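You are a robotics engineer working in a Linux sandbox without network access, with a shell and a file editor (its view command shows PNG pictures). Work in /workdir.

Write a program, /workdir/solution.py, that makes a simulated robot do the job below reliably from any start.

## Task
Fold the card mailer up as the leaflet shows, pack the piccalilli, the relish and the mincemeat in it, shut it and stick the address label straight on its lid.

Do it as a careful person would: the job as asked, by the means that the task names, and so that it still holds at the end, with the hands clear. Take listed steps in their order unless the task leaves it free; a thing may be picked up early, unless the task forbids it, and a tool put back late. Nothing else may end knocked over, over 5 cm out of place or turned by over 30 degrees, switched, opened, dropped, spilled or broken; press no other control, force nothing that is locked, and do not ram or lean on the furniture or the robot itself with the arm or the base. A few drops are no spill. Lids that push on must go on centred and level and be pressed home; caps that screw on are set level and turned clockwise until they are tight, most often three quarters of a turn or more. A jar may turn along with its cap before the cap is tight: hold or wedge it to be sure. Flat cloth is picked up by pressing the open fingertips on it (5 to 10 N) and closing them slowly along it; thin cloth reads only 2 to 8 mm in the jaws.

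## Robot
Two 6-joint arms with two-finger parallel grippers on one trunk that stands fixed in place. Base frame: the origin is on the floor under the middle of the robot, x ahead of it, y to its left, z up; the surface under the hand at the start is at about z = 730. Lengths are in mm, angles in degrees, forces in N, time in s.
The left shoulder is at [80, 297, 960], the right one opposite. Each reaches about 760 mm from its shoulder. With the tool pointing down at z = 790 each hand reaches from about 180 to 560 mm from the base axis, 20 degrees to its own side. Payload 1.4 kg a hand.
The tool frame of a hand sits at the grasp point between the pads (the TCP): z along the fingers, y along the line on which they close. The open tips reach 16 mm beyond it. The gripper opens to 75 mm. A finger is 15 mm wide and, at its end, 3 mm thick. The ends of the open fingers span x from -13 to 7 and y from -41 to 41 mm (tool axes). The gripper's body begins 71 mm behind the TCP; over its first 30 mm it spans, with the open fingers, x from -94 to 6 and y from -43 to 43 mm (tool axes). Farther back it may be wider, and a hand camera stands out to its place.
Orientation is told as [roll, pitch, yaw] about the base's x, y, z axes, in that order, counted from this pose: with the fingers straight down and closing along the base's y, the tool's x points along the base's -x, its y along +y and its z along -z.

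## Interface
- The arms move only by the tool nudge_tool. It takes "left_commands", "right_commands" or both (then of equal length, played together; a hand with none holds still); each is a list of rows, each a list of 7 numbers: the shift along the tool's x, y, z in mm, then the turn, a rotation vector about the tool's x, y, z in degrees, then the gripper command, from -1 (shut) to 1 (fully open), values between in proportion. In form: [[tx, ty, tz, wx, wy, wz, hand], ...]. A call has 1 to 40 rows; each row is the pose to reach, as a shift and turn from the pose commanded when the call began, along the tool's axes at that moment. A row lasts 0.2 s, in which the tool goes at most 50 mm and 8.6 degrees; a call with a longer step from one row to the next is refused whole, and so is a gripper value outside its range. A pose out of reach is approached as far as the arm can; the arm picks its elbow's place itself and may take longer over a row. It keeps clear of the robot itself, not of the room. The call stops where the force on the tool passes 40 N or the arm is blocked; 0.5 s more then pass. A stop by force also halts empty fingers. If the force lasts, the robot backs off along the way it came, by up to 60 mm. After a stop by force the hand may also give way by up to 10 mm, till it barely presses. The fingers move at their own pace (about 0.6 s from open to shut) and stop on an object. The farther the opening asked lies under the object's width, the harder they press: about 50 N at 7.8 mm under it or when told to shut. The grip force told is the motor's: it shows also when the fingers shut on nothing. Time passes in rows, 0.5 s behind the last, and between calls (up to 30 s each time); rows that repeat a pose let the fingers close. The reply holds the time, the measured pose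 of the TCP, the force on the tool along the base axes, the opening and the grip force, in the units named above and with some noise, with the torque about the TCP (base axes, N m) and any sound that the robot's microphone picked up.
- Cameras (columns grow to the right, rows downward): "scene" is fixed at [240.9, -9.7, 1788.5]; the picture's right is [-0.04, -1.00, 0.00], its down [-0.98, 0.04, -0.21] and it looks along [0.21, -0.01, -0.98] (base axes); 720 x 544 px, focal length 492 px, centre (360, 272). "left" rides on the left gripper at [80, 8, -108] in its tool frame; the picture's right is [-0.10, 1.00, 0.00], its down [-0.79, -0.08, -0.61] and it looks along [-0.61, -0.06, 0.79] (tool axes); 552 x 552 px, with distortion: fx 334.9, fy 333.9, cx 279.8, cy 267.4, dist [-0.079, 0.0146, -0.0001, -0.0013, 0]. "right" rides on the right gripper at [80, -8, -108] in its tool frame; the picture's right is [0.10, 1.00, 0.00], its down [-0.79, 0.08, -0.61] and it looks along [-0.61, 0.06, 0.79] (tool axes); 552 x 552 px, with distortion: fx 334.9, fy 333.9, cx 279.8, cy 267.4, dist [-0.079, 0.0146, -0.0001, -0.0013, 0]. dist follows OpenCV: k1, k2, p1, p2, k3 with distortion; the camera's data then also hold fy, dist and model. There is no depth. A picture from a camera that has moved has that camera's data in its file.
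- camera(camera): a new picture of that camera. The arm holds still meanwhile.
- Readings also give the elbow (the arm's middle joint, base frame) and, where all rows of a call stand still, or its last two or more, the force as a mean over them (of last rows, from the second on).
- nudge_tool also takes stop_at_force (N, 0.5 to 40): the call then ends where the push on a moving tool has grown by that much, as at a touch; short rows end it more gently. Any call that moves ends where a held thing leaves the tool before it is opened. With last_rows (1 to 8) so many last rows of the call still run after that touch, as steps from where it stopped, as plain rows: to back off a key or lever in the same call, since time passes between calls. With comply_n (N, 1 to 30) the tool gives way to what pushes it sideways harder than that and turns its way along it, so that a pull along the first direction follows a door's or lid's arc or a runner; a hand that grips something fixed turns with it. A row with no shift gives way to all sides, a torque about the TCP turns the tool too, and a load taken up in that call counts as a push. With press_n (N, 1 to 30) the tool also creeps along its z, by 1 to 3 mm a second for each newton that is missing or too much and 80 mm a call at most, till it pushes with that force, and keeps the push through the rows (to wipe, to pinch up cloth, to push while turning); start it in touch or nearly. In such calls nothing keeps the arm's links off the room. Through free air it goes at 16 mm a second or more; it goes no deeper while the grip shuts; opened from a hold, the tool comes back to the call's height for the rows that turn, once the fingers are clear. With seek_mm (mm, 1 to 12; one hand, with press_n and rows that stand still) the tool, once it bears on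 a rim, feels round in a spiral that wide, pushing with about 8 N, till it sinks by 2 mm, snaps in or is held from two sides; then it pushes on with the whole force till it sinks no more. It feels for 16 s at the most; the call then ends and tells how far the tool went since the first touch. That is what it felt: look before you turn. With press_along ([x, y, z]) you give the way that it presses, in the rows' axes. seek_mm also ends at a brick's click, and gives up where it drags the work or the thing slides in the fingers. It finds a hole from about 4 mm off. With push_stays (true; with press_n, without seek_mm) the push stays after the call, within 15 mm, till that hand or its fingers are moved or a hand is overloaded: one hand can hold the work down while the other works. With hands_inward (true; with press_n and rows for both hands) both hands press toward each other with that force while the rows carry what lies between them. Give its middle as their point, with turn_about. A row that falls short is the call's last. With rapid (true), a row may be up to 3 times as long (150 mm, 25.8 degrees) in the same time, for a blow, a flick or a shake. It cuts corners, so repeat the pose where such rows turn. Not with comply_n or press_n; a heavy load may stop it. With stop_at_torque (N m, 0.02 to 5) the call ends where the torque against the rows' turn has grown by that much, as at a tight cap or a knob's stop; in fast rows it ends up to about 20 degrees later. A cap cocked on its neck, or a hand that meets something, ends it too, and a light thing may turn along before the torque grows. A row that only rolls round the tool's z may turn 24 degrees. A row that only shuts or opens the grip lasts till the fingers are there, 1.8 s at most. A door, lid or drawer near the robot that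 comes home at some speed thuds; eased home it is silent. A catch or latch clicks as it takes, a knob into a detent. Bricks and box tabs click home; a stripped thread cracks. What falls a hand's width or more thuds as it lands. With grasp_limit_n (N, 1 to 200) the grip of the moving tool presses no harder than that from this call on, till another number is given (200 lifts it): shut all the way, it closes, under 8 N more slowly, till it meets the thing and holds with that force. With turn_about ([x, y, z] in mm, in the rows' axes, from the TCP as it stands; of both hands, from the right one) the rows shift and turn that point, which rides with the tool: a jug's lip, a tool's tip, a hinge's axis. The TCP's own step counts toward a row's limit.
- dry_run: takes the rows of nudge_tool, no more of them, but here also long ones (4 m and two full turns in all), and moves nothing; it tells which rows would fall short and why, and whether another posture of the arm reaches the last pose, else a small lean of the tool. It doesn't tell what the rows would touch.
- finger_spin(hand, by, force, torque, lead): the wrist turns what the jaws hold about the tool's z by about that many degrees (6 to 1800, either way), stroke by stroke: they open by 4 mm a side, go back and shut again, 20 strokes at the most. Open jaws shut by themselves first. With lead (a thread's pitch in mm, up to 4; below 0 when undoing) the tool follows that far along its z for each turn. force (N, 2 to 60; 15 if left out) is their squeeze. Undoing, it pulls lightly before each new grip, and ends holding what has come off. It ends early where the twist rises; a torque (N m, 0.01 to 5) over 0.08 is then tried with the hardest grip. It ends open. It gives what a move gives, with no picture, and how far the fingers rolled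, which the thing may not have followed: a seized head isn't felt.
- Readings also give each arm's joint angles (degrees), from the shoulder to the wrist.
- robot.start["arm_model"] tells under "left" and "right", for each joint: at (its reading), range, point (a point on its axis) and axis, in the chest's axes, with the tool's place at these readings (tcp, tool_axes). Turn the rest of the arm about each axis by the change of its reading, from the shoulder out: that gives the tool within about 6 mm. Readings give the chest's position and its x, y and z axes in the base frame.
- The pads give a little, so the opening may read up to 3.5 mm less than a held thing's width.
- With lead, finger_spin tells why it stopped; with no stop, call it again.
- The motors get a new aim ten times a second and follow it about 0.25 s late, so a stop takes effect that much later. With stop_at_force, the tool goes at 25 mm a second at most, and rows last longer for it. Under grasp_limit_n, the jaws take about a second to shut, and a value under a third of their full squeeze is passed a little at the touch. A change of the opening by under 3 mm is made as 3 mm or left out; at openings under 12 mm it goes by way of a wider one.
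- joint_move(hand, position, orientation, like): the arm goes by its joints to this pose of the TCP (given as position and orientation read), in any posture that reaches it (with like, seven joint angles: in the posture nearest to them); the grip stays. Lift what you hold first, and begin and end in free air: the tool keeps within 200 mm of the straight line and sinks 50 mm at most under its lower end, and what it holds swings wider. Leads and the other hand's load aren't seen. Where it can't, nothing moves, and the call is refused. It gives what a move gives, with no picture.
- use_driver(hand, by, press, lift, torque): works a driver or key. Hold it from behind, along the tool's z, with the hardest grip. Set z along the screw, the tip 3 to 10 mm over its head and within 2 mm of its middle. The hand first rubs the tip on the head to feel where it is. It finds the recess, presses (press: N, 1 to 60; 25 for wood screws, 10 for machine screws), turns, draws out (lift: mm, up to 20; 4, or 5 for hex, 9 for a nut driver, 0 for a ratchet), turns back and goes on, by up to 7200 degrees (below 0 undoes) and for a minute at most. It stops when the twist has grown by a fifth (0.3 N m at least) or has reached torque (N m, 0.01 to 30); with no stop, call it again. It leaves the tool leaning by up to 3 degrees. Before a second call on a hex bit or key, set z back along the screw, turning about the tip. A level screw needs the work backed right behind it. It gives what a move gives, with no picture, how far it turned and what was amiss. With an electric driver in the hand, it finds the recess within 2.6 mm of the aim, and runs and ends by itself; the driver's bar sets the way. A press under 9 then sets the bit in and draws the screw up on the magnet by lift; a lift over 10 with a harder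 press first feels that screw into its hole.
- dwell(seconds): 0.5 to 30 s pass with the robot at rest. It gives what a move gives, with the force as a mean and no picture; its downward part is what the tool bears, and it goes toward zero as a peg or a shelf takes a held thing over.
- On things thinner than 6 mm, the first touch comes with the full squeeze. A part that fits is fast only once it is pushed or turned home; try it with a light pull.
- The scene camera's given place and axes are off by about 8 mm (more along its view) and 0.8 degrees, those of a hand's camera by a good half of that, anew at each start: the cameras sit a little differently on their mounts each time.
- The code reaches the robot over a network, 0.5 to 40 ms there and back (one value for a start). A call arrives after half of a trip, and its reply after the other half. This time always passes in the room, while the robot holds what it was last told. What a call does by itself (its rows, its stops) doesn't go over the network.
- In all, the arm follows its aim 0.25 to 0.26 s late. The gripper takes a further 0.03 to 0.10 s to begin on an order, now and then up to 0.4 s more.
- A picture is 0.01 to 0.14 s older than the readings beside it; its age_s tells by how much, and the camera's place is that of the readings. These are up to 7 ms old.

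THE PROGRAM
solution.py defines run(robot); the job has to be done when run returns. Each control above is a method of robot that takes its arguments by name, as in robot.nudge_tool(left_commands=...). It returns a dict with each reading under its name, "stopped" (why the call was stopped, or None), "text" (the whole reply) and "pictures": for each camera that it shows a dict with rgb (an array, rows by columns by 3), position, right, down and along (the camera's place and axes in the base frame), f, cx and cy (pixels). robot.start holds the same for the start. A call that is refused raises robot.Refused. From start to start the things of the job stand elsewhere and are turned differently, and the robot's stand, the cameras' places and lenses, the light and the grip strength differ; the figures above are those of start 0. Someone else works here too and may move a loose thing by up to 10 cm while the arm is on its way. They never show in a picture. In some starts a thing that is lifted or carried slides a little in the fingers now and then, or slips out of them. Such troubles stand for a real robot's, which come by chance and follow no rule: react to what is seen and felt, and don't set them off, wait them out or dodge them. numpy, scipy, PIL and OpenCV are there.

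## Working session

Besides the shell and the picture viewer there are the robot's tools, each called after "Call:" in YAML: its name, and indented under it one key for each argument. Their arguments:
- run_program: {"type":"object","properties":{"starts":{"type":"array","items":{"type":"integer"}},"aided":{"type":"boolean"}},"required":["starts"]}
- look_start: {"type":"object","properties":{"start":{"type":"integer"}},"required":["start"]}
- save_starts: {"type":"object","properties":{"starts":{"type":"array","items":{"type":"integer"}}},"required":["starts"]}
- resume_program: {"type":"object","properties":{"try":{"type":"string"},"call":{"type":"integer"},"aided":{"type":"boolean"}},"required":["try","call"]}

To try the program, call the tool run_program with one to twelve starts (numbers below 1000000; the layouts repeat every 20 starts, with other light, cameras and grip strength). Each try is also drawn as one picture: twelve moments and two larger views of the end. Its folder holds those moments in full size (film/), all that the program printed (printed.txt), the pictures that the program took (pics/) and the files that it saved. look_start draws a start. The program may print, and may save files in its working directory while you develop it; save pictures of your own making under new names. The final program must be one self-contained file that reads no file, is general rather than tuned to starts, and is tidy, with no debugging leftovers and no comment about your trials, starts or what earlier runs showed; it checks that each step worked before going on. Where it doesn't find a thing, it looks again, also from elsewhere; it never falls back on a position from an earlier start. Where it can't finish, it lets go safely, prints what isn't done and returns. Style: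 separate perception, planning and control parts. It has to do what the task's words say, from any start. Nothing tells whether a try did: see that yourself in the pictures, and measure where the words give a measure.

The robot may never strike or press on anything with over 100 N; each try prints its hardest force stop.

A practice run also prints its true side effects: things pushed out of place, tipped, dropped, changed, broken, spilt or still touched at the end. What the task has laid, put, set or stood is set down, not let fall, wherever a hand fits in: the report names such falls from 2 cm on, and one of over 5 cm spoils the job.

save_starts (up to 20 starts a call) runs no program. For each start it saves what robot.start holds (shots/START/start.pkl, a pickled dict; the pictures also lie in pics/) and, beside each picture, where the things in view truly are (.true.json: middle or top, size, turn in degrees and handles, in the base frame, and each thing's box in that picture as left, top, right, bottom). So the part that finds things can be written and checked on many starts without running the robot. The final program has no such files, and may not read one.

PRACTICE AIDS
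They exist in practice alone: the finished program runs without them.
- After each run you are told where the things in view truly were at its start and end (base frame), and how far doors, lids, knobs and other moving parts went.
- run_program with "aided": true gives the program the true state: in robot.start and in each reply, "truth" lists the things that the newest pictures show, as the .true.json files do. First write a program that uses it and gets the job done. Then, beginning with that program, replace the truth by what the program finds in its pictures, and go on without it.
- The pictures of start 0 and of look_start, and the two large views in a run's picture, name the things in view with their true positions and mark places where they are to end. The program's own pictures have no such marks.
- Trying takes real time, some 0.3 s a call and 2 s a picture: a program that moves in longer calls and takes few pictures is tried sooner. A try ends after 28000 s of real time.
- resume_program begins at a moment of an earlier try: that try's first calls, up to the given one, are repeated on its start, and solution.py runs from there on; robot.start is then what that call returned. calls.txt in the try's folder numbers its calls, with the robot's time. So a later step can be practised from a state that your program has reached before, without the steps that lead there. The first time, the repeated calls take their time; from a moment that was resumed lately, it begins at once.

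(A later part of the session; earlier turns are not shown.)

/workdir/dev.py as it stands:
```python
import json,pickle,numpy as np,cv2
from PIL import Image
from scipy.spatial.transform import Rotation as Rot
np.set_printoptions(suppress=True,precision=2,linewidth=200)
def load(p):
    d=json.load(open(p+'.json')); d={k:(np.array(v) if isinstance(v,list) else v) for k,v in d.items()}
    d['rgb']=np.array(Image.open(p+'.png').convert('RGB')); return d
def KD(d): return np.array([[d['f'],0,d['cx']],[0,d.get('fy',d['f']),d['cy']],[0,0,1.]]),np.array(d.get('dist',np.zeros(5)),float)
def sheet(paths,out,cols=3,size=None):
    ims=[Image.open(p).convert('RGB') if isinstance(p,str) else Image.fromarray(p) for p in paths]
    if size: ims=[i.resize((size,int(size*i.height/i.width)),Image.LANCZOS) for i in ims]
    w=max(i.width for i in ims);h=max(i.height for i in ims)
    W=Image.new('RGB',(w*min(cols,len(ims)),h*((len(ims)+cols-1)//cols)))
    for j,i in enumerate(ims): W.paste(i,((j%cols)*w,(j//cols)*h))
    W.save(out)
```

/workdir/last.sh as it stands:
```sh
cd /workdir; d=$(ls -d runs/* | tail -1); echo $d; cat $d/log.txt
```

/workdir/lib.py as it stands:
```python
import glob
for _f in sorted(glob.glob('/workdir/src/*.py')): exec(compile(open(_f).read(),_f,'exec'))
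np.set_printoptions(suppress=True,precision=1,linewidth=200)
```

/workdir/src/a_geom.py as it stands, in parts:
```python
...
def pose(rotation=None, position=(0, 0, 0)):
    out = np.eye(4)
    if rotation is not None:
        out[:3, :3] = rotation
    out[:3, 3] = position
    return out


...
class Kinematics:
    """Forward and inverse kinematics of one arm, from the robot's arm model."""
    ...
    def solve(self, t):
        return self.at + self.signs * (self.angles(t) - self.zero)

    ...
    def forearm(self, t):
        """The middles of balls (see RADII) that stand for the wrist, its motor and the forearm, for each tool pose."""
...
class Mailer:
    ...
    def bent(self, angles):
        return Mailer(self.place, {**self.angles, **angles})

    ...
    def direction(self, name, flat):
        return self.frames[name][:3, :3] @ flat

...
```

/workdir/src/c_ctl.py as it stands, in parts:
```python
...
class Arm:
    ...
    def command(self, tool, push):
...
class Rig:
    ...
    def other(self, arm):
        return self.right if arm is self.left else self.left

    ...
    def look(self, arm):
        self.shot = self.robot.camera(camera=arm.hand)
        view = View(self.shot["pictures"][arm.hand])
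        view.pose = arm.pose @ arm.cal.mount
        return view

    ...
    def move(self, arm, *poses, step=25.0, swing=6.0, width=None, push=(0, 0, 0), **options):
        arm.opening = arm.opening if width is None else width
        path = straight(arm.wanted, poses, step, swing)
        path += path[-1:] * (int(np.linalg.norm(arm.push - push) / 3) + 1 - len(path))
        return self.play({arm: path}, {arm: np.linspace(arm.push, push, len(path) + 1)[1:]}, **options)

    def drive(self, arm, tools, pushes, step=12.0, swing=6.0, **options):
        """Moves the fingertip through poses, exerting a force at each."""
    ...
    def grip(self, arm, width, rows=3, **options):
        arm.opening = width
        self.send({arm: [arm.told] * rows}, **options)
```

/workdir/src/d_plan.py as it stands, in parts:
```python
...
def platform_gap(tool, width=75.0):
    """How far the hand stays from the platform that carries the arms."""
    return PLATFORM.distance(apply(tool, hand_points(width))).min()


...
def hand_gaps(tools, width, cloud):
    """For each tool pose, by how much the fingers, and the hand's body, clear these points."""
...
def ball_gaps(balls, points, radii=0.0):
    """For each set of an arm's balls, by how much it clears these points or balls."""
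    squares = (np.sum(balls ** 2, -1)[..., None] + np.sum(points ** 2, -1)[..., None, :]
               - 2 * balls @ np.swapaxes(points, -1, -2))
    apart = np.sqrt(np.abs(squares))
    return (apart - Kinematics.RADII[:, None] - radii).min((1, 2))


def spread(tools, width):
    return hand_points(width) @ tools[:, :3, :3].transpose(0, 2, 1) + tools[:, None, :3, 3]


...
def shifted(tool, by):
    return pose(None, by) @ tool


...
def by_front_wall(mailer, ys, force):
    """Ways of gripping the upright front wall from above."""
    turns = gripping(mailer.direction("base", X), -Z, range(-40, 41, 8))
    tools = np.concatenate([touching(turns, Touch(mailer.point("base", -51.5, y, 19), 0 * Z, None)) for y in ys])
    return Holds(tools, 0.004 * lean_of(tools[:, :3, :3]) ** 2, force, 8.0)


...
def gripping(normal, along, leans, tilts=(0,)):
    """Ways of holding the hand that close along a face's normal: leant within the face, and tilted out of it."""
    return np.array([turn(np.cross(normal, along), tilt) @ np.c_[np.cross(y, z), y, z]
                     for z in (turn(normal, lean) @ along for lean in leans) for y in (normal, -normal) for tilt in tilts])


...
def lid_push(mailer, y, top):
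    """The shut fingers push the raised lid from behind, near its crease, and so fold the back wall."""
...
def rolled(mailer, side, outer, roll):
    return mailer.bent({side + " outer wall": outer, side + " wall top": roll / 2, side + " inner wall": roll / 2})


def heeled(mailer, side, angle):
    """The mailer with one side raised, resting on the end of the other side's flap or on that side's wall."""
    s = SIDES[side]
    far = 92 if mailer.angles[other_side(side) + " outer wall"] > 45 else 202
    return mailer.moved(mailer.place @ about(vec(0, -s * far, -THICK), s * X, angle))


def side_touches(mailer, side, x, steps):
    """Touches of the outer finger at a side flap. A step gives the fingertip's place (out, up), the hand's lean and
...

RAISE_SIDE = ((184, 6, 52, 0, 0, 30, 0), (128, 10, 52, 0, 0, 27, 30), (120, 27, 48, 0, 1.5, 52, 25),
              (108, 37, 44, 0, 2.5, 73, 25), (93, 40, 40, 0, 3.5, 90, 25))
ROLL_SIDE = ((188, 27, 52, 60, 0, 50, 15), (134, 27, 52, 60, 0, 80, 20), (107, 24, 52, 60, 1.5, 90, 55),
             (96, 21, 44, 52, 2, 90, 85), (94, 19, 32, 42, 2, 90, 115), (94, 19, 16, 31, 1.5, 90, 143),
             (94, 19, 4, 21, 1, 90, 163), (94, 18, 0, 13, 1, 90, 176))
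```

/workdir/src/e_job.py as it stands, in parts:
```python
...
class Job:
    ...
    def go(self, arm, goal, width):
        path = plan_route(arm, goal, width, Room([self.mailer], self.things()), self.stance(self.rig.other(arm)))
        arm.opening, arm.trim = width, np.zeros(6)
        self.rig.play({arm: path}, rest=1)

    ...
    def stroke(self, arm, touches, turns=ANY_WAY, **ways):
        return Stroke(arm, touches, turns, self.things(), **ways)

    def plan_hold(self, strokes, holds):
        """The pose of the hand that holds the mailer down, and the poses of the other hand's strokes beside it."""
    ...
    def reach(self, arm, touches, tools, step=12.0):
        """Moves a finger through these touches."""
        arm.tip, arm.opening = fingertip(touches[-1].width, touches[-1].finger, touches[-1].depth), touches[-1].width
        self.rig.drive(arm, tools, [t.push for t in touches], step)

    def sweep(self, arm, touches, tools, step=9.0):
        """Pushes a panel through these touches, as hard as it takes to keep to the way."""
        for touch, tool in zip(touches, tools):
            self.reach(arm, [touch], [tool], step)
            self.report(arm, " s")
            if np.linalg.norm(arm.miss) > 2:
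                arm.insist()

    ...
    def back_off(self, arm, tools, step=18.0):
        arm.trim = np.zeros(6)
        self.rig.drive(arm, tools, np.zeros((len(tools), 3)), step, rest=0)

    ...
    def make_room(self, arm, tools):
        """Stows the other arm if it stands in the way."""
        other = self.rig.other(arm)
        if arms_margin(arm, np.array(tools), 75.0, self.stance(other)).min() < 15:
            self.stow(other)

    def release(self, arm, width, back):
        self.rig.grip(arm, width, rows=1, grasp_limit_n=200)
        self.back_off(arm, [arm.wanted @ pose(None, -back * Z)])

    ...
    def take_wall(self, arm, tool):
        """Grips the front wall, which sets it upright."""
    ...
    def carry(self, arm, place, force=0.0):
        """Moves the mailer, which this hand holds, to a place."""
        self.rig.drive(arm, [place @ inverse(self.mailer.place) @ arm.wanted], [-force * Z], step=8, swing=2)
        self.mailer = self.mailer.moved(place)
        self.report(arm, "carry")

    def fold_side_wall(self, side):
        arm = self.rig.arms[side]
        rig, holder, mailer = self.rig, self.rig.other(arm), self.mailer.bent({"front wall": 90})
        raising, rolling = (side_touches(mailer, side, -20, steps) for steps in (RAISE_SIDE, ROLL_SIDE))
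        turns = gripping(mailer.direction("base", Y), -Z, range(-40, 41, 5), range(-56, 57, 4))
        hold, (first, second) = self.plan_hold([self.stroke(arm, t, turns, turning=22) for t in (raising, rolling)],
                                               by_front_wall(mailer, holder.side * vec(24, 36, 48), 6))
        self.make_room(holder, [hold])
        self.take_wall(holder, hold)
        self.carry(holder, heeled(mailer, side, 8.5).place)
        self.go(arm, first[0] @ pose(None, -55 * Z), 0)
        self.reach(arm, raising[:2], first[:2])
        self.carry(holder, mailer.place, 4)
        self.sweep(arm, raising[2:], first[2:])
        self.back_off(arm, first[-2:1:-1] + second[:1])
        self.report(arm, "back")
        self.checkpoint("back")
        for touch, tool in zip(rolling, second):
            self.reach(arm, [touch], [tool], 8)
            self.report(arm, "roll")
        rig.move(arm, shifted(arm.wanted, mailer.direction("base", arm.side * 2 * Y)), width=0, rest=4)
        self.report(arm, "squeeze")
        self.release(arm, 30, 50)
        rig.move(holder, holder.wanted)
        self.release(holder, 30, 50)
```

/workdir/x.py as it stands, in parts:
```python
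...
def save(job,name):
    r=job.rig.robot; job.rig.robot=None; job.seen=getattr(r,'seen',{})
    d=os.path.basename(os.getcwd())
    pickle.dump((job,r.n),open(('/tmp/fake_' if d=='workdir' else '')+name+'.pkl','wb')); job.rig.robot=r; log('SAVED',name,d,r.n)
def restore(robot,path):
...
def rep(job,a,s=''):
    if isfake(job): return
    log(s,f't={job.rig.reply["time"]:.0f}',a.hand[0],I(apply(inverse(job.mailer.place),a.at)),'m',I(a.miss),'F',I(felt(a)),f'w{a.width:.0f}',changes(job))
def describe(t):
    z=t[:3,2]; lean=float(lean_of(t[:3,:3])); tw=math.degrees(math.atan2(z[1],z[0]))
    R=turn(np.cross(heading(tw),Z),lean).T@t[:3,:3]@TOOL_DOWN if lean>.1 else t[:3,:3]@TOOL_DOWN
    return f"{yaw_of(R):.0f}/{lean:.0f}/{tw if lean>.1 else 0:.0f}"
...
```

Call:
resume_program:
  try: "035_start2"
  call: 87
  aided: true

```text
start 2: the program ran to its end; ended at 477 s after 91 calls; force stops 0; side effects: none; picture: runs/053_start2/film.png
truly, at the start (base frame, mm): card mailer middle [347.0, -30.0, 740.0], turned -90.0 degrees; piccalilli middle [340.0, 287.0, 758.0], turned 177.0 degrees; card mailer inside top [351.0, -30.0, 742.0], turned -90.0 degrees; relish middle [282.0, 208.0, 758.0], turned -91.0 degrees; mincemeat middle [600.0, 274.0, 758.0], turned -96.0 degrees; address label middle [461.0, -365.0, 814.0], turned -90.0 degrees; card mailer left inner wall middle [348.0, 147.0, 740.0], turned to -0.0 degrees (shut 90.0, open 0.0); card mailer right outer wall middle [346.0, -147.0, 740.0], turned to 0.0 degrees (shut 90.0, open 0.0); card mailer right front ear middle [270.0, -139.0, 740.0], turned to -0.0 degrees (shut 90.0, open 0.0); card mailer front wall middle [269.0, -29.0, 740.0], turned to 0.0 degrees (shut 90.0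, open 0.0); card mailer right wall top middle [346.0, -177.0, 740.0], turned to -0.0 degrees (shut 90.0, open 0.0); card mailer left wall top middle [348.0, 118.0, 740.0], turned to -0.0 degrees (shut 90.0, open 0.0); card mailer right inner wall middle [346.0, -206.0, 740.0], turned to -0.0 degrees (shut 90.0, open 0.0); card mailer right back ear middle [423.0, -140.0, 740.0], turned to 0.0 degrees (shut 90.0, open 0.0); card mailer left outer wall middle [347.0, 88.0, 740.0], turned to 0.0 degrees (shut 90.0, open 0.0); card mailer back wall middle [425.0, -30.0, 740.0], turned to -0.0 degrees (shut 90.0, open 0.0)
truly, at the end (base frame, mm): card mailer middle [347.0, -29.0, 740.0], turned -90.0 degrees; piccalilli middle [341.0, 287.0, 758.0], turned 177.0 degrees; card mailer inside top [351.0, -29.0, 742.0], turned -90.0 degrees; relish middle [282.0, 208.0, 758.0], turned -91.0 degrees; mincemeat middle [601.0, 274.0, 758.0], turned -96.0 degrees; address label middle [461.0, -365.0, 814.0], turned -90.0 degrees; card mailer right back ear middle [390.0, -113.0, 773.0], turned to 97.0 degrees (shut 90.0, open 0.0); card mailer right front ear middle [309.0, -114.0, 771.0], turned to 94.1 degrees (shut 90.0, open 0.0); card mailer left wall top middle [347.0, 119.0, 741.0], turned to -0.2 degrees (shut 90.0, open 0.0); card mailer left back ear middle [389.0, 59.0, 773.0], turned to 90.4 degrees (shut 90.0, open 0.0); card mailer right outer wall middle [347.0, -146.0, 741.0], turned to 0.1 degrees (shut 90.0, open 0.0); card mailer back wall middle [410.0, -28.0, 764.0], turned to 63.9 degrees (shut 90.0, open 0.0); card mailer left inner wall middle [346.0, 148.0, 740.0], turned to 0.2 degrees (shut 90.0, open 0.0); card mailer left outer wall middle [347.0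, 89.0, 741.0], turned to 0.0 degrees (shut 90.0, open 0.0); card mailer front wall middle [287.0, -29.0, 765.0], turned to 71.6 degrees (shut 90.0, open 0.0); card mailer left lid wing middle [443.0, 70.0, 834.0], turned to -0.0 degrees (shut 90.0, open 0.0)
truly, parts that move: card mailer left inner wall turns from 90 (shut) to 0 (open) degrees: -0 at the start, -0 to 0.3 on the way, 0.2 at the end; card mailer right outer wall turns from 90 (shut) to 0 (open) degrees: 0 at the start, 0 to 0.1 on the way, 0.1 at the end; card mailer right front ear turns from 90 (shut) to 0 (open) degrees: -0 at the start, -5.8 to 163.1 on the way, 94.1 at the end; card mailer front wall turns from 90 (shut) to 0 (open) degrees: 0 at the start, 0 to 137.4 on the way, 71.6 at the end; card mailer right wall top turns from 90 (shut) to 0 (open) degrees: -0 at the start, -0.1 to -0 on the way, -0.1 at the end; card mailer left wall top turns from 90 (shut) to 0 (open) degrees: -0 at the start, -0.2 to -0 on the way, -0.2 at the end; card mailer right inner wall turns from 90 (shut) to 0 (open) degrees: -0 at the start, -0 to 0.2 on the way, 0.2 at the end; card mailer right back ear turns from 90 (shut) to 0 (open) degrees: 0 at the start, -4.4 to 167.3 on the way, 97 at the end
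```

```bash
sh /workdir/last.sh | grep -v "^   [hp]"
```

```text
runs/053_start2
 s t=254 r -76,-49,54 m -8,-7,5 F 6,1,-2 w70 M[348,-29,740] y-89 t0 bw=33 fw=72
 s t=256 r -54,-44,36 m 1,-2,1 F 6,1,-5 w70 fw=97
 s t=257 r -43,-43,33 m 4,-1,-2 F 5,2,-5 w70 fw=115
 s t=258 r -36,-43,29 m 4,-1,-4 F 4,2,-3 w70 fw=127
 s t=259 r -32,-43,27 m 0,-1,-3 F 3,2,-3 w70 fw=134
 s t=260 r -31,-43,26 m -6,-1,2 F 3,2,-5 w70 fw=136 lfe=-2 rfe=-2
set t=272 r -31,-43,25 m -5,-1,1 F 4,2,-6 w70 fw=137 lfe=-6 rfe=-6
observe 0.6 M[348, -29, 740] y-89 t0 bw=33 fw=82
SAVED f 053_start2 105
 s t=297 r 30,-77,153 m -10,-2,-8 F -1,0,0 w60 M[348,-29,741] y-90 bw=94 lid=7
 s t=298 r -11,-74,147 m -2,1,-2 F -2,-1,2 w60 M[347,-29,740] fw=82
 s t=300 r -49,-75,128 m 2,0,3 F -1,0,-1 w60 
set t=306 r -49,-75,128 m 2,0,3 F 1,2,-4 w60 
off t=310 r 133,-115,174 m 5,-2,-3 F -1,0,0 w60 bw=68
 s t=318 r 81,-62,84 m 2,4,6 F -1,-1,0 w0 bw=73
 s t=319 r 50,-69,75 m -9,-4,-8 F 0,-1,0 w0 bw=93
 s t=321 r 39,-69,78 m 1,-3,-3 F 0,0,1 w0 bw=100
 s t=322 r 17,-66,76 m -2,0,0 F -1,0,0 w0 bw=115 lid=2
 s t=323 r 1,-67,66 m -1,-1,0 F -1,0,0 w0 bw=128 lid=3
 s t=325 r -9,-68,54 m 4,-2,3 F -1,0,-2 w0 bw=137 lbe=-2 lid=7 rbe=-2
set t=340 r -10,-68,54 m 4,-2,3 F -2,1,-3 w0 M[346,-29,740] bw=138 lbe=-4 rbe=-4
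observe 0.0 M[346, -29, 741] y-90 t0 bw=80
SAVED b 053_start2 128
 s t=377 r -33,-99,19 m -5,-3,-2 F 1,1,0 w44 M[347,-29,740] bw=80 rfe=76
 s t=378 r -27,-86,22 m 2,-3,-1 F 0,2,1 w44 fw=79 rfe=104
 s t=379 r -32,-69,23 m 2,3,0 F -1,-1,3 w44 fw=74 rfe=136
 s t=380 r -45,-61,20 m -2,1,1 F -1,0,1 w44 fw=69 rfe=160
set t=385 r -47,-61,20 m -4,2,0 F -1,-1,1 w44 rfe=163
off t=387 r -29,-120,68 m 6,4,2 F -1,-1,-1 w44 rfe=94
 s t=398 r 25,-95,20 m -3,0,-2 F 1,1,0 w44 M[346,-29,740] bw=82 rbe=85
 s t=399 r 30,-81,25 m 0,-1,2 F 1,2,-2 w44 M[347,-29,740] bw=70 rbe=111
 s t=401 r 41,-69,22 m 4,-1,1 F 1,0,1 w44 bw=65 rbe=140
 s t=402 r 46,-65,19 m 2,-3,1 F 1,2,0 w44 bw=64 rbe=165
set t=407 r 47,-65,19 m 3,-3,0 F 1,4,-2 w44 M[347,-28,740] rbe=167
off t=410 r 35,-126,63 m 6,-1,-2 F -1,0,1 w44 rbe=97
observe 0.0 M[347, -28, 740] y-90 t0 bw=64 fw=69 rbe=97 rfe=94
SAVED r 053_start2 153
 s t=442 l -31,102,19 m -3,6,-3 F 0,-2,0 w44 fw=81 lfe=74
 s t=443 l -29,83,23 m -1,-1,0 F 0,-2,1 w44 fw=77 lfe=112
 s t=444 l -30,67,27 m 4,-5,4 F -1,-1,0 w44 fw=74 lfe=135
 s t=446 l -47,61,20 m -4,-2,0 F -1,0,0 w44 fw=72 lfe=165
set t=450 l -46,62,18 m -3,0,-2 F -1,1,1 w44 bw=65 lfe=163
off t=452 l -38,117,67 m 3,-5,1 F 0,1,0 w44 lfe=94
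 s t=464 l 27,98,16 m -1,4,-6 F 0,-1,2 w44 M[347,-29,740] bw=81 lbe=80
 s t=465 l 27,84,21 m -2,2,-2 F 0,0,3 w44 bw=74 lbe=109
 s t=466 l 42,67,29 m 6,-2,8 F 0,-1,1 w44 bw=64 lbe=142
 s t=467 l 40,65,18 m -4,3,0 F 1,-2,0 w44 lbe=153
set t=472 l 41,63,19 m -3,1,0 F 2,-4,-3 w44 lbe=156
off t=474 l 34,124,65 m 5,-1,0 F -1,1,0 w44 lbe=90
observe 0.0 M[347, -29, 740] y-90 t0 bw=64 fw=72 lbe=90 lfe=94 rbe=97 rfe=94
SAVED c 053_start2 178
```

```bash
cd /workdir && python - <<'EOF'
s=open('src/e_job.py').read()
a=s.index('    def fold_side_wall(')
s=s[:a]+'''    def fold_side_wall(self, side):
        arm = self.rig.arms[side]
        rig, holder, mailer = self.rig, self.rig.other(arm), self.mailer.bent({"front wall": 90})
        raising = side_touches(mailer, side, -20, RAISE_SIDE)
        righting = lid_push(rolled(mailer, side, 48, 10), arm.side * 55, 92)
        rolling = side_touches(mailer.bent({"back wall": 84}), side, -24, ROLL_SIDE)
        turns = gripping(mailer.direction("base", Y), -Z, range(-40, 41, 5), range(-56, 57, 4))
        strokes = [self.stroke(arm, raising, turns, turning=22), self.stroke(arm, righting),
                   self.stroke(arm, rolling, turns, turning=22)]
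        hold, (first, second, third) = self.plan_hold(strokes, by_front_wall(mailer, holder.side * vec(24, 36, 48), 6))
        self.make_room(holder, [hold])
        self.take_wall(holder, hold)
        self.carry(holder, heeled(mailer, side, 8.5).place)
        self.go(arm, first[0] @ pose(None, -55 * Z), 0)
        self.reach(arm, raising[:2], first[:2])
        self.carry(holder, mailer.place, 4)
        self.sweep(arm, raising[2:], first[2:])
        self.back_off(arm, first[-2:1:-1] + third[:1])
        self.mailer = righting[0].mailer
        self.go(arm, second[0] @ pose(None, -40 * Z), 0)
        self.reach(arm, righting[:1], second[:1])
        self.sweep(arm, righting[1:], second[1:])
        self.back_off(arm, [second[0], second[0] @ pose(None, -40 * Z)])
        self.mailer = self.mailer.bent({"back wall": 84})
        self.go(arm, third[0] @ pose(None, -30 * Z), 60)
        self.report(arm, "back")
        self.checkpoint("back")
        for touch, tool in zip(rolling, third):
            self.reach(arm, [touch], [tool], 8)
            self.report(arm, "roll")
        rig.move(arm, shifted(arm.wanted, mailer.direction("base", arm.side * 2 * Y)), width=0, rest=4)
        self.report(arm, "squeeze")
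        self.checkpoint("squeezed")
        self.release(arm, 30, 50)
        self.report(arm, "released")
        rig.move(holder, holder.wanted)
        self.release(holder, 30, 50)
'''
open('src/e_job.py','w').write(s)
EOF
cat > solution.py <<'EOF'
import sys; sys.path.insert(0,'/workdir')
from x import *
def run(robot):
    job=self=restore(robot,'053_start2/c'); rig=job.rig
    job.fold_side_wall('right'); job.observe(); save(job,'right')
if __name__=='__main__': run(None)
EOF
time python solution.py
```

```text
   hold l 372 -90/40/-90
   push r 0 -5/53/77 -2/52/84 -0/48/90 -0/44/90 -0/40/90
   push r 0 -20/58/100 -0/45/120 0/32/120 -0/22/120
   push r 0 -2/52/84 -5/53/77 -6/46/69 -4/35/63 -3/25/37 -1/20/11 0/20/0
SAVED back workdir 198
SAVED squeezed workdir 207
SAVED right workdir 212
real	0m2.176s
user	0m2.071s
sys	0m0.206s
```

Call:
resume_program:
  try: "053_start2"
  call: 178
  aided: true

```text
start 2: the program ran to its end; ended at 555 s after 39 calls; force stops 0; side effects: parcel right inner is still touched; picture: runs/054_start2/film.png
truly, at the start (base frame, mm): card mailer middle [347.0, -30.0, 740.0], turned -90.0 degrees; piccalilli middle [340.0, 287.0, 758.0], turned 177.0 degrees; card mailer inside top [351.0, -30.0, 742.0], turned -90.0 degrees; relish middle [282.0, 208.0, 758.0], turned -91.0 degrees; mincemeat middle [600.0, 274.0, 758.0], turned -96.0 degrees; address label middle [461.0, -365.0, 814.0], turned -90.0 degrees; card mailer left inner wall middle [348.0, 147.0, 740.0], turned to -0.0 degrees (shut 90.0, open 0.0); card mailer right outer wall middle [346.0, -147.0, 740.0], turned to 0.0 degrees (shut 90.0, open 0.0); card mailer right front ear middle [270.0, -139.0, 740.0], turned to -0.0 degrees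 (shut 90.0, open 0.0); card mailer front wall middle [269.0, -29.0, 740.0], turned to 0.0 degrees (shut 90.0, open 0.0); card mailer right wall top middle [346.0, -177.0, 740.0], turned to -0.0 degrees (shut 90.0, open 0.0); card mailer left wall top middle [348.0, 118.0, 740.0], turned to -0.0 degrees (shut 90.0, open 0.0); card mailer right inner wall middle [346.0, -206.0, 740.0], turned to -0.0 degrees (shut 90.0, open 0.0); card mailer right back ear middle [423.0, -140.0, 740.0], turned to 0.0 degrees (shut 90.0, open 0.0); card mailer left outer wall middle [347.0, 88.0, 740.0], turned to 0.0 degrees (shut 90.0, open 0.0); card mailer back wall middle [425.0, -30.0, 740.0], turned to -0.0 degrees (shut 90.0, open 0.0)
truly, at the end (base frame, mm): card mailer middle [356.0, -10.0, 743.0], turned -92.0 degrees; card mailer inside top [360.0, -10.0, 744.0], turned -92.0 degrees; relish middle [282.0, 208.0, 758.0], turned -91.0 degrees; mincemeat middle [601.0, 274.0, 758.0], turned -96.0 degrees; address label middle [461.0, -365.0, 814.0], turned -90.0 degrees; card mailer left front ear middle [328.0, 77.0, 772.0], turned to 93.6 degrees (shut 90.0, open 0.0); card mailer right inner wall middle [355.0, -128.0, 824.0], turned to 3.0 degrees (shut 90.0, open 0.0); card mailer right wall top middle [354.0, -121.0, 796.0], turned to 3.3 degrees (shut 90.0, open 0.0); card mailer right front ear middle [321.0, -96.0, 772.0], turned to 89.8 degrees (shut 90.0, open 0.0); card mailer right outer wall middle [353.0, -110.0, 768.0], turned to 68.9 degrees (shut 90.0, open 0.0); card mailer front wall middle [302.0, -8.0, 771.0], turned to 81.9 degrees (shut 90.0, open 0.0); card mailer left outer wall middle [361.0, 108.0, 743.0], turned to 0.8 degrees (shut 90.0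, open 0.0); card mailer right back ear middle [388.0, -96.0, 770.0], turned to 97.0 degrees (shut 90.0, open 0.0); card mailer left back ear middle [395.0, 76.0, 770.0], turned to 90.3 degrees (shut 90.0, open 0.0); card mailer left wall top middle [362.0, 137.0, 744.0], turned to 1.1 degrees (shut 90.0, open 0.0); card mailer right lid wing middle [427.0, -111.0, 841.0], turned to 0.4 degrees (shut 90.0, open 0.0)
truly, parts that move: card mailer left inner wall turns from 90 (shut) to 0 (open) degrees: -0 at the start, -0 to 0.8 on the way, 0.8 at the end; card mailer right outer wall turns from 90 (shut) to 0 (open) degrees: 0 at the start, 0 to 90.6 on the way, 68.9 at the end; card mailer right front ear turns from 90 (shut) to 0 (open) degrees: -0 at the start, -5.8 to 163.1 on the way, 89.8 at the end; card mailer front wall turns from 90 (shut) to 0 (open) degrees: 0 at the start, 0 to 137.4 on the way, 81.9 at the end; card mailer right wall top turns from 90 (shut) to 0 (open) degrees: -0 at the start, -1.4 to 10.4 on the way, 3.3 at the end; card mailer left wall top turns from 90 (shut) to 0 (open) degrees: -0 at the start, -0.2 to 1.1 on the way, 1.1 at the end; card mailer right inner wall turns from 90 (shut) to 0 (open) degrees: -0 at the start, -1.4 to 9.9 on the way, 3 at the end; card mailer right back ear turns from 90 (shut) to 0 (open) degrees: 0 at the start, -4.4 to 167.3 on the way, 97 at the end
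```

```bash
sh /workdir/last.sh | grep -v "^   [hp]"
```

```text
runs/054_start2
took t=497 l -48,45,21 m 3,-3,2 F 0,0,0 w2 M[353,-29,741] y-91 t0 bw=65 fw=89 lbe=90 lfe=94 rfe=94
carry t=499 l -52,53,15 m -1,4,-5 F -1,1,4 w2 M[350,-19,758] y-90 t8 fw=85 low=4
carry t=507 l -47,50,21 m 4,2,2 F 0,-3,-9 w2 M[354,-21,740] y-89 t0 fw=90 rbe=97 riw=8 row=33 rwt=9
 s t=508 r -17,-118,26 m 3,2,-1 F -1,1,0 w0 riw=7 row=46 rwt=8
 s t=509 r -23,-108,36 m -3,0,-1 F -1,1,1 w0 row=62
 s t=511 r -18,-87,45 m 2,6,5 F 0,1,1 w0 row=90
 s t=522 r 87,-51,82 m 4,4,6 F -1,-1,0 w0 M[354,-22,740] bw=75
 s t=524 r 61,-59,71 m -9,-4,-9 F 0,0,0 w0 bw=92 row=42
 s t=525 r 57,-54,85 m 1,1,2 F -1,0,0 w0 M[354,-22,742] t2 bw=93 fw=92
back t=532 r -28,-191,68 m -1,1,-2 F 0,-1,0 w60 M[354,-22,740] t0 bw=81 fw=90
SAVED back 054_start2 198
roll t=534 r -25,-189,25 m -1,-1,-2 F 0,0,1 w60 
roll t=536 r -27,-133,26 m -3,1,-1 F 0,0,0 w60 
roll t=538 r -33,-105,24 m -9,2,0 F 1,1,0 w60 M[355,-22,740] row=56
roll t=539 r -31,-93,23 m -7,3,2 F 1,3,-3 w53 row=77
roll t=540 r -29,-90,22 m -5,4,3 F 1,2,-1 w42 row=86
roll t=541 r -26,-88,23 m -2,6,4 F 1,2,-4 w31 M[355,-22,741] riw=2 row=90 rwt=2
roll t=543 r -25,-86,27 m -1,8,8 F 2,1,-7 w21 M[355,-22,740] rfe=96 riw=6 row=91 rwt=7
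   call 206 nudge_tool stopped in row 2 (right hand): the held thing left the tool; the commanded pose is now the measured one
roll t=548 r -25,-88,30 m -1,6,12 F 3,1,-10 w13 M[356,-22,740] y-90 fw=89 rfe=90 riw=4 row=88 rwt=4
squeeze t=549 r -25,-90,30 m -1,6,12 F 3,0,-11 w5 riw=2 row=90 rwt=2
SAVED squeezed 054_start2 211
released t=551 r -37,-95,65 m 4,1,0 F -1,0,2 w30 riw=3 row=78 rwt=3
observe -2.3 M[356, -10, 743] y-92 t3 fw=82 lbe=90 lfe=94 rbe=97 rfe=90 riw=3 row=69 rwt=3
SAVED right 054_start2 217
```

```bash
cd /workdir && python - <<'EOF'
s=open('src/d_plan.py').read()
a=s.index('RAISE_SIDE =')
s=s[:a]+'''ROLL_SIDE = ((184, 6, 52, 0, 0, 30, 0), (128, 10, 52, 0, 0, 27, 30), (134, 15, 52, 24, 0, 52, 20),
             (134, 22, 52, 44, 0, 74, 20), (130, 27, 52, 60, 0, 85, 20), (107, 24, 52, 60, 1.5, 90, 55),
             (96, 21, 44, 52, 2, 90, 85), (94, 19, 32, 42, 2, 90, 115), (94, 19, 16, 31, 1.5, 90, 143),
             (94, 19, 4, 21, 1, 90, 163), (94, 18, 0, 13, 1, 90, 176))
'''
open('src/d_plan.py','w').write(s)
s=open('src/e_job.py').read()
a=s.index('    def fold_side_wall(')
s=s[:a]+'''    def fold_side_wall(self, side):
        arm = self.rig.arms[side]
        rig, holder, mailer = self.rig, self.rig.other(arm), self.mailer.bent({"front wall": 90})
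        righting = lid_push(mailer, arm.side * 55, 90)
        rolling = side_touches(mailer.bent({"back wall": 84}), side, -22, ROLL_SIDE)
        turns = gripping(mailer.direction("base", Y), -Z, range(-40, 41, 5), range(-56, 57, 4))
        strokes = [self.stroke(arm, righting), self.stroke(arm, rolling, turns, turning=22)]
        hold, (first, second) = self.plan_hold(strokes, by_front_wall(mailer, holder.side * vec(24, 36, 48), 6))
        self.make_room(holder, [hold])
        self.take_wall(holder, hold)
        self.go(arm, first[0] @ pose(None, -40 * Z), 0)
        self.reach(arm, righting[:1], first[:1])
        self.sweep(arm, righting[1:], first[1:])
        self.back_off(arm, [first[0], first[0] @ pose(None, -40 * Z)])
        self.mailer = self.mailer.bent({"back wall": 84})
        self.carry(holder, heeled(mailer, side, 8.5).place)
        self.go(arm, second[0] @ pose(None, -55 * Z), 0)
        self.reach(arm, rolling[:2], second[:2])
        self.carry(holder, mailer.place, 4)
        self.checkpoint("back")
        for touch, tool in zip(rolling[2:], second[2:]):
            self.reach(arm, [touch], [tool], 8)
            self.report(arm, "roll")
        rig.move(arm, shifted(arm.wanted, mailer.direction("base", arm.side * 2 * Y)), width=0, rest=4)
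        self.report(arm, "squeeze")
        self.checkpoint("squeezed")
        self.release(arm, 30, 50)
        self.report(arm, "released")
        rig.move(holder, holder.wanted)
        self.release(holder, 30, 50)
'''
open('src/e_job.py','w').write(s)
EOF
time python solution.py
```

```text
   hold l 265 -90/40/-90
   push r 0 -20/58/100 -0/45/120 0/32/120
   push r 0 -5/53/77 -2/52/84 -0/52/90 -2/52/84 -5/53/77 -6/46/69 -6/37/56 -3/25/37 -1/20/11 0/20/0
SAVED back workdir 192
SAVED squeezed workdir 202
SAVED right workdir 207
real	0m1.514s
user	0m1.431s
sys	0m0.156s
```

Call:
resume_program:
  try: "053_start2"
  call: 178
  aided: true

```text
start 2: the program ran to its end; ended at 548 s after 38 calls; force stops 0; side effects: parcel right inner is still touched; picture: runs/055_start2/film.png
truly, at the start (base frame, mm): card mailer middle [347.0, -30.0, 740.0], turned -90.0 degrees; piccalilli middle [340.0, 287.0, 758.0], turned 177.0 degrees; card mailer inside top [351.0, -30.0, 742.0], turned -90.0 degrees; relish middle [282.0, 208.0, 758.0], turned -91.0 degrees; mincemeat middle [600.0, 274.0, 758.0], turned -96.0 degrees; address label middle [461.0, -365.0, 814.0], turned -90.0 degrees; card mailer left inner wall middle [348.0, 147.0, 740.0], turned to -0.0 degrees (shut 90.0, open 0.0); card mailer right outer wall middle [346.0, -147.0, 740.0], turned to 0.0 degrees (shut 90.0, open 0.0); card mailer right front ear middle [270.0, -139.0, 740.0], turned to -0.0 degrees (shut 90.0, open 0.0); card mailer front wall middle [269.0, -29.0, 740.0], turned to 0.0 degrees (shut 90.0, open 0.0); card mailer right wall top middle [346.0, -177.0, 740.0], turned to -0.0 degrees (shut 90.0, open 0.0); card mailer left wall top middle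 [348.0, 118.0, 740.0], turned to -0.0 degrees (shut 90.0, open 0.0); card mailer right inner wall middle [346.0, -206.0, 740.0], turned to -0.0 degrees (shut 90.0, open 0.0); card mailer right back ear middle [423.0, -140.0, 740.0], turned to 0.0 degrees (shut 90.0, open 0.0); card mailer left outer wall middle [347.0, 88.0, 740.0], turned to 0.0 degrees (shut 90.0, open 0.0); card mailer back wall middle [425.0, -30.0, 740.0], turned to -0.0 degrees (shut 90.0, open 0.0)
truly, at the end (base frame, mm): card mailer middle [353.0, -22.0, 740.0], turned -89.0 degrees; piccalilli middle [341.0, 287.0, 758.0], turned 177.0 degrees; card mailer inside top [357.0, -22.0, 742.0], turned -89.0 degrees; relish middle [282.0, 208.0, 758.0], turned -91.0 degrees; mincemeat middle [601.0, 274.0, 758.0], turned -96.0 degrees; address label middle [461.0, -365.0, 814.0], turned -90.0 degrees; card mailer left front ear middle [319.0, 64.0, 768.0], turned to 93.9 degrees (shut 90.0, open 0.0); card mailer right inner wall middle [354.0, -118.0, 798.0], turned to 69.6 degrees (shut 90.0, open 0.0); card mailer right front ear middle [321.0, -110.0, 769.0], turned to 89.6 degrees (shut 90.0, open 0.0); card mailer right wall top middle [354.0, -143.0, 787.0], turned to 38.3 degrees (shut 90.0, open 0.0); card mailer right outer wall middle [354.0, -128.0, 762.0], turned to 54.7 degrees (shut 90.0, open 0.0); card mailer left outer wall middle [352.0, 95.0, 741.0], turned to 0.8 degrees (shut 90.0, open 0.0); card mailer front wall middle [298.0, -23.0, 766.0], turned to 81.9 degrees (shut 90.0, open 0.0); card mailer left back ear middle [386.0, 66.0, 769.0], turned to 90.3 degrees (shut 90.0, open 0.0); card mailer right back ear middle [388.0, -110.0, 769.0], turned to 87.5 degrees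 (shut 90.0, open 0.0); card mailer left wall top middle [351.0, 125.0, 741.0], turned to 1.3 degrees (shut 90.0, open 0.0)
truly, parts that move: card mailer left inner wall turns from 90 (shut) to 0 (open) degrees: -0 at the start, -0 to 0.8 on the way, 0.8 at the end; card mailer right outer wall turns from 90 (shut) to 0 (open) degrees: 0 at the start, 0 to 91.2 on the way, 54.7 at the end; card mailer right front ear turns from 90 (shut) to 0 (open) degrees: -0 at the start, -0 to 108.8 on the way, 89.6 at the end; card mailer front wall turns from 90 (shut) to 0 (open) degrees: 0 at the start, 0 to 91.4 on the way, 81.9 at the end; card mailer right wall top turns from 90 (shut) to 0 (open) degrees: -0 at the start, -0.1 to 71.3 on the way, 38.3 at the end; card mailer left wall top turns from 90 (shut) to 0 (open) degrees: -0 at the start, -0.2 to 1.3 on the way, 1.3 at the end; card mailer right inner wall turns from 90 (shut) to 0 (open) degrees: -0 at the start, -0 to 118 on the way, 69.6 at the end; card mailer right back ear turns from 90 (shut) to 0 (open) degrees: 0 at the start, 0 to 98.9 on the way, 87.5 at the end
```

```bash
sh /workdir/last.sh | grep -v "^   [hp]"
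```

```text
runs/055_start2
took t=497 l -49,45,21 m 3,-3,2 F 0,0,0 w2 M[353,-27,741] y-90 t0 bw=66 fw=89 lbe=90 lfe=94 rfe=94
 s t=506 r 81,-52,84 m 2,3,6 F -1,0,-1 w0 bw=78 rbe=97
 s t=507 r 53,-57,74 m -7,-2,-9 F -1,-1,0 w0 M[351,-27,742] y-91 t2 bw=93 fw=91
carry t=511 l -53,53,14 m -2,4,-5 F 0,1,3 w2 M[348,-18,758] y-90 t8 bw=80 fw=85 low=4
carry t=521 l -49,50,21 m 3,2,2 F 0,-2,-8 w2 M[353,-21,740] y-89 t0 fw=90 riw=8 row=34 rwt=9
SAVED back 055_start2 192
roll t=522 r -14,-136,14 m 8,-2,-1 F -1,0,1 w24 M[353,-21,741] riw=3 row=49 rwt=4
roll t=523 r -22,-137,16 m 0,-3,-6 F 0,0,1 w44 M[352,-22,741] y-90 row=67
roll t=524 r -25,-133,24 m -3,-3,-3 F 0,1,0 w60 M[352,-22,740] row=83 rwt=2
roll t=526 r -33,-110,22 m -11,-3,-2 F 2,5,-3 w60 rfe=104 riw=11 row=91 rwt=25
roll t=527 r -31,-89,26 m -9,7,5 F 1,3,-4 w52 rfe=109 riw=10 rwt=60
roll t=529 r -28,-86,26 m -6,8,7 F 2,4,-7 w42 rbe=99 rfe=106 riw=29 rwt=71
   call 199 nudge_tool stopped in row 4 (right hand): the held thing left the tool; the commanded pose is now the measured one
roll t=534 r -26,-87,24 m -4,7,5 F 2,2,-6 w31 M[353,-22,740] y-89 rbe=96 rfe=99 riw=69 rwt=68
roll t=536 r -26,-86,24 m -4,8,5 F 2,1,-5 w21 rbe=94 rfe=95 riw=93 rwt=65
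   call 205 nudge_tool stopped in row 2 (right hand): the held thing left the tool; the commanded pose is now the measured one
roll t=541 r -24,-87,22 m -2,7,4 F 1,0,-3 w12 rbe=90 rfe=90 riw=115 row=90 rwt=61
squeeze t=542 r -23,-88,21 m -1,8,3 F 1,-1,-3 w9 M[353,-22,741] riw=118 rwt=62
SAVED squeezed 055_start2 210
released t=544 r -33,-93,64 m 7,3,-1 F -1,0,2 w30 M[353,-22,740] rbe=88 riw=69 row=58 rwt=38
observe 0.6 M[353, -22, 740] y-89 t0 fw=82 lbe=90 lfe=94 rbe=88 rfe=90 riw=70 row=55 rwt=38
SAVED right 055_start2 216
```

```bash
cd /workdir && cat > solution.py <<'EOF'
import sys; sys.path.insert(0,'/workdir')
from x import *
def run(robot):
    job=self=restore(robot,'055_start2/squeezed'); rig=job.rig; arm=job.right
    rig.grip(arm,0,grasp_limit_n=8); rep(job,arm,'light')
    for f in (6,12,18,24):
        rig.drive(arm,[shifted(arm.wanted,-1.5*Z)],[-f*Z]); rep(job,arm,'down')
    rig.look(job.left)
    save(job,'down')
    rig.drive(arm,[arm.pose],[0*Z])
    self.release(arm, 30, 50)
    self.report(arm, "released")
if __name__=='__main__': run(None)
EOF
```

```text
(no output)
```

Call:
resume_program:
  try: "055_start2"
  call: 210
  aided: true

```text
start 2: the program ran to its end; ended at 553 s after 11 calls; force stops 0; side effects: parcel front is still touched; picture: runs/056_start2/film.png
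truly, at the start (base frame, mm): card mailer middle [347.0, -30.0, 740.0], turned -90.0 degrees; piccalilli middle [340.0, 287.0, 758.0], turned 177.0 degrees; card mailer inside top [351.0, -30.0, 742.0], turned -90.0 degrees; relish middle [282.0, 208.0, 758.0], turned -91.0 degrees; mincemeat middle [600.0, 274.0, 758.0], turned -96.0 degrees; address label middle [461.0, -365.0, 814.0], turned -90.0 degrees; card mailer left inner wall middle [348.0, 147.0, 740.0], turned to -0.0 degrees (shut 90.0, open 0.0); card mailer right outer wall middle [346.0, -147.0, 740.0], turned to 0.0 degrees (shut 90.0, open 0.0); card mailer right front ear middle [270.0, -139.0, 740.0], turned to -0.0 degrees (shut 90.0, open 0.0); card mailer front wall middle [269.0, -29.0, 740.0], turned to 0.0 degrees (shut 90.0, open 0.0); card mailer right wall top middle [346.0, -177.0, 740.0], turned to -0.0 degrees (shut 90.0, open 0.0); card mailer left wall top middle [348.0, 118.0, 740.0], turned to -0.0 degrees (shut 90.0, open 0.0); card mailer right inner wall middle [346.0, -206.0, 740.0], turned to -0.0 degrees (shut 90.0, open 0.0); card mailer right back ear middle [423.0, -140.0, 740.0], turned to 0.0 degrees (shut 90.0, open 0.0); card mailer left outer wall middle [347.0, 88.0, 740.0], turned to 0.0 degrees (shut 90.0, open 0.0); card mailer back wall middle [425.0, -30.0, 740.0], turned to -0.0 degrees (shut 90.0, open 0.0)
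truly, at the end (base frame, mm): card mailer middle [353.0, -22.0, 740.0], turned -89.0 degrees; card mailer inside top [357.0, -22.0, 742.0], turned -89.0 degrees; relish middle [282.0, 208.0, 758.0], turned -91.0 degrees; mincemeat middle [601.0, 274.0, 758.0], turned -96.0 degrees; address label middle [461.0, -365.0, 814.0], turned -90.0 degrees; card mailer left front ear middle [323.0, 63.0, 766.0], turned to 93.9 degrees (shut 90.0, open 0.0); card mailer right inner wall middle [354.0, -121.0, 798.0], turned to 70.5 degrees (shut 90.0, open 0.0); card mailer front wall middle [301.0, -23.0, 767.0], turned to 89.7 degrees (shut 90.0, open 0.0); card mailer right front ear middle [324.0, -110.0, 766.0], turned to 89.6 degrees (shut 90.0, open 0.0); card mailer right wall top middle [354.0, -145.0, 786.0], turned to 37.2 degrees (shut 90.0, open 0.0); card mailer right outer wall middle [354.0, -129.0, 762.0], turned to 53.0 degrees (shut 90.0, open 0.0); card mailer left outer wall middle [352.0, 95.0, 741.0], turned to 0.8 degrees (shut 90.0, open 0.0); card mailer left back ear middle [386.0, 65.0, 769.0], turned to 90.3 degrees (shut 90.0, open 0.0); card mailer right back ear middle [388.0, -110.0, 769.0], turned to 88.3 degrees (shut 90.0, open 0.0); card mailer left wall top middle [351.0, 125.0, 741.0], turned to 1.3 degrees (shut 90.0, open 0.0); card mailer right lid wing middle [423.0, -120.0, 843.0], turned to 0.4 degrees (shut 90.0, open 0.0)
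truly, parts that move: card mailer left inner wall turns from 90 (shut) to 0 (open) degrees: -0 at the start, -0 to 0.8 on the way, 0.8 at the end; card mailer right outer wall turns from 90 (shut) to 0 (open) degrees: 0 at the start, 0 to 91.2 on the way, 53 at the end; card mailer right front ear turns from 90 (shut) to 0 (open) degrees: -0 at the start, -0 to 108.8 on the way, 89.6 at the end; card mailer front wall turns from 90 (shut) to 0 (open) degrees: 0 at the start, 0 to 91.4 on the way, 89.7 at the end; card mailer right wall top turns from 90 (shut) to 0 (open) degrees: -0 at the start, -0.1 to 71.3 on the way, 37.2 at the end; card mailer left wall top turns from 90 (shut) to 0 (open) degrees: -0 at the start, -0.2 to 1.3 on the way, 1.3 at the end; card mailer right inner wall turns from 90 (shut) to 0 (open) degrees: -0 at the start, -0 to 118.2 on the way, 70.5 at the end; card mailer right back ear turns from 90 (shut) to 0 (open) degrees: 0 at the start, 0 to 98.9 on the way, 88.3 at the end
```

```bash
sh /workdir/last.sh | grep -v "^   [hp]"
```

```text
runs/056_start2
light t=543 r -23,-88,21 m -1,8,3 F 1,-1,-3 w8 M[353,-22,741] y-89 t0 fw=90 lbe=90 lfe=94 rbe=90 rfe=90 riw=118 row=90 rwt=62
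down t=545 r -23,-87,22 m -1,9,5 F 1,0,-10 w9 
down t=546 r -22,-86,22 m 0,10,7 F 2,0,-18 w9 
   call 214 nudge_tool right hand out of reach, approached as far as the arm can: row 2 (row 2: the arm would meet the robot's body; short by 7.0 mm and 1.0 degrees)
down t=547 r -24,-90,19 m 0,0,0 F 0,0,-1 w9 M[353,-22,740] rwt=61
   call 216 nudge_tool right hand out of reach, approached as far as the arm can: row 5 (row 5: the arm would meet the robot's body; short by 3.0 mm and 1.0 degrees)
down t=550 r -24,-88,19 m 0,0,0 F 0,0,-1 w9 
SAVED down 056_start2 217
released t=553 r -36,-87,67 m 5,3,0 F -1,0,1 w30 rbe=88 riw=70 row=53 rwt=37
```

```bash
cd /workdir && cat > t.py <<'EOF'
from x import *
job=restore(None,'055_start2/squeezed'); arm=job.right; o=job.left
for f in (0,12,18,24):
    c=arm.command(shifted(arm.wanted,-1.5*Z),-f*Z)
    b=arm.kin.forearm(c[None]); th=o.kin.forearm(o.told[None])[0]; hp=spread(o.told[None],0)[0]
    print(f,c[:3,3],describe(c),arm.kin.solve(c),'plat',platform_gap(c,9),'arms',hand_gaps(c[None],9,hp),ball_gaps(b,hp),ball_gaps(th[None],spread(c[None],9)),ball_gaps(b,th,Kinematics.RADII))
print(describe(arm.read),arm.read[:3,3],describe(o.read),o.read[:3,3],describe(o.told))
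EOF
python t.py; ls runs/056_start2/pics
```

```text
0 [ 323.4 -120.8  767.9] 2/21/-7 [ 37.2  23.7 129.4  11.8 104.1  33.7] plat 28.967199583064854 arms (array([78.7]), array([76.6], dtype=float32)) [86.4] [110.2] [70.6]
12 [ 294.6 -137.7  746.6] 2/15/-21 [ 37.2  26.8 131.3  13.7 102.9  33.9] plat 9.89987748838874 arms (array([95.6]), array([87.1], dtype=float32)) [72.6] [116.3] [76.3]
18 [ 280.2 -146.3  736.8] 3/13/-31 [ 37.3  28.5 132.2  14.4 102.3  34. ] plat 0.5821703099150568 arms (array([105.6]), array([94.4], dtype=float32)) [67.1] [120.1] [82.]
24 [ 265.5 -155.2  728.2] 3/12/-45 [ 37.3  30.1 133.2  15.1 101.7  34.2] plat -8.664071144387151 arms (array([116.5]), array([103.1], dtype=float32)) [64.4] [125.3] [89.4]
2/21/-1 [ 324.8 -108.2  779.1] -91/40/-90 [299.9  25.4 775.7] -91/37/-95
267_left.json
267_left.png
```

```bash
cd /workdir && ls runs/056_start2/film | tr '\n' ' ' && python -c "
from dev import *
import glob
f=sorted(glob.glob('runs/056_start2/film/*.png'))
sheet([f[5]]+glob.glob('runs/056_start2/pics/*left.png')[-1:],'v/s.png',2)"
```

```text
00_477s.png 01_477s.png 02_503s.png 03_503s.png 04_503s.png 05_503s.png 06_531s.png 07_531s.png 08_531s.png 09_531s.png 10_553s.png 11_553s.png 
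```

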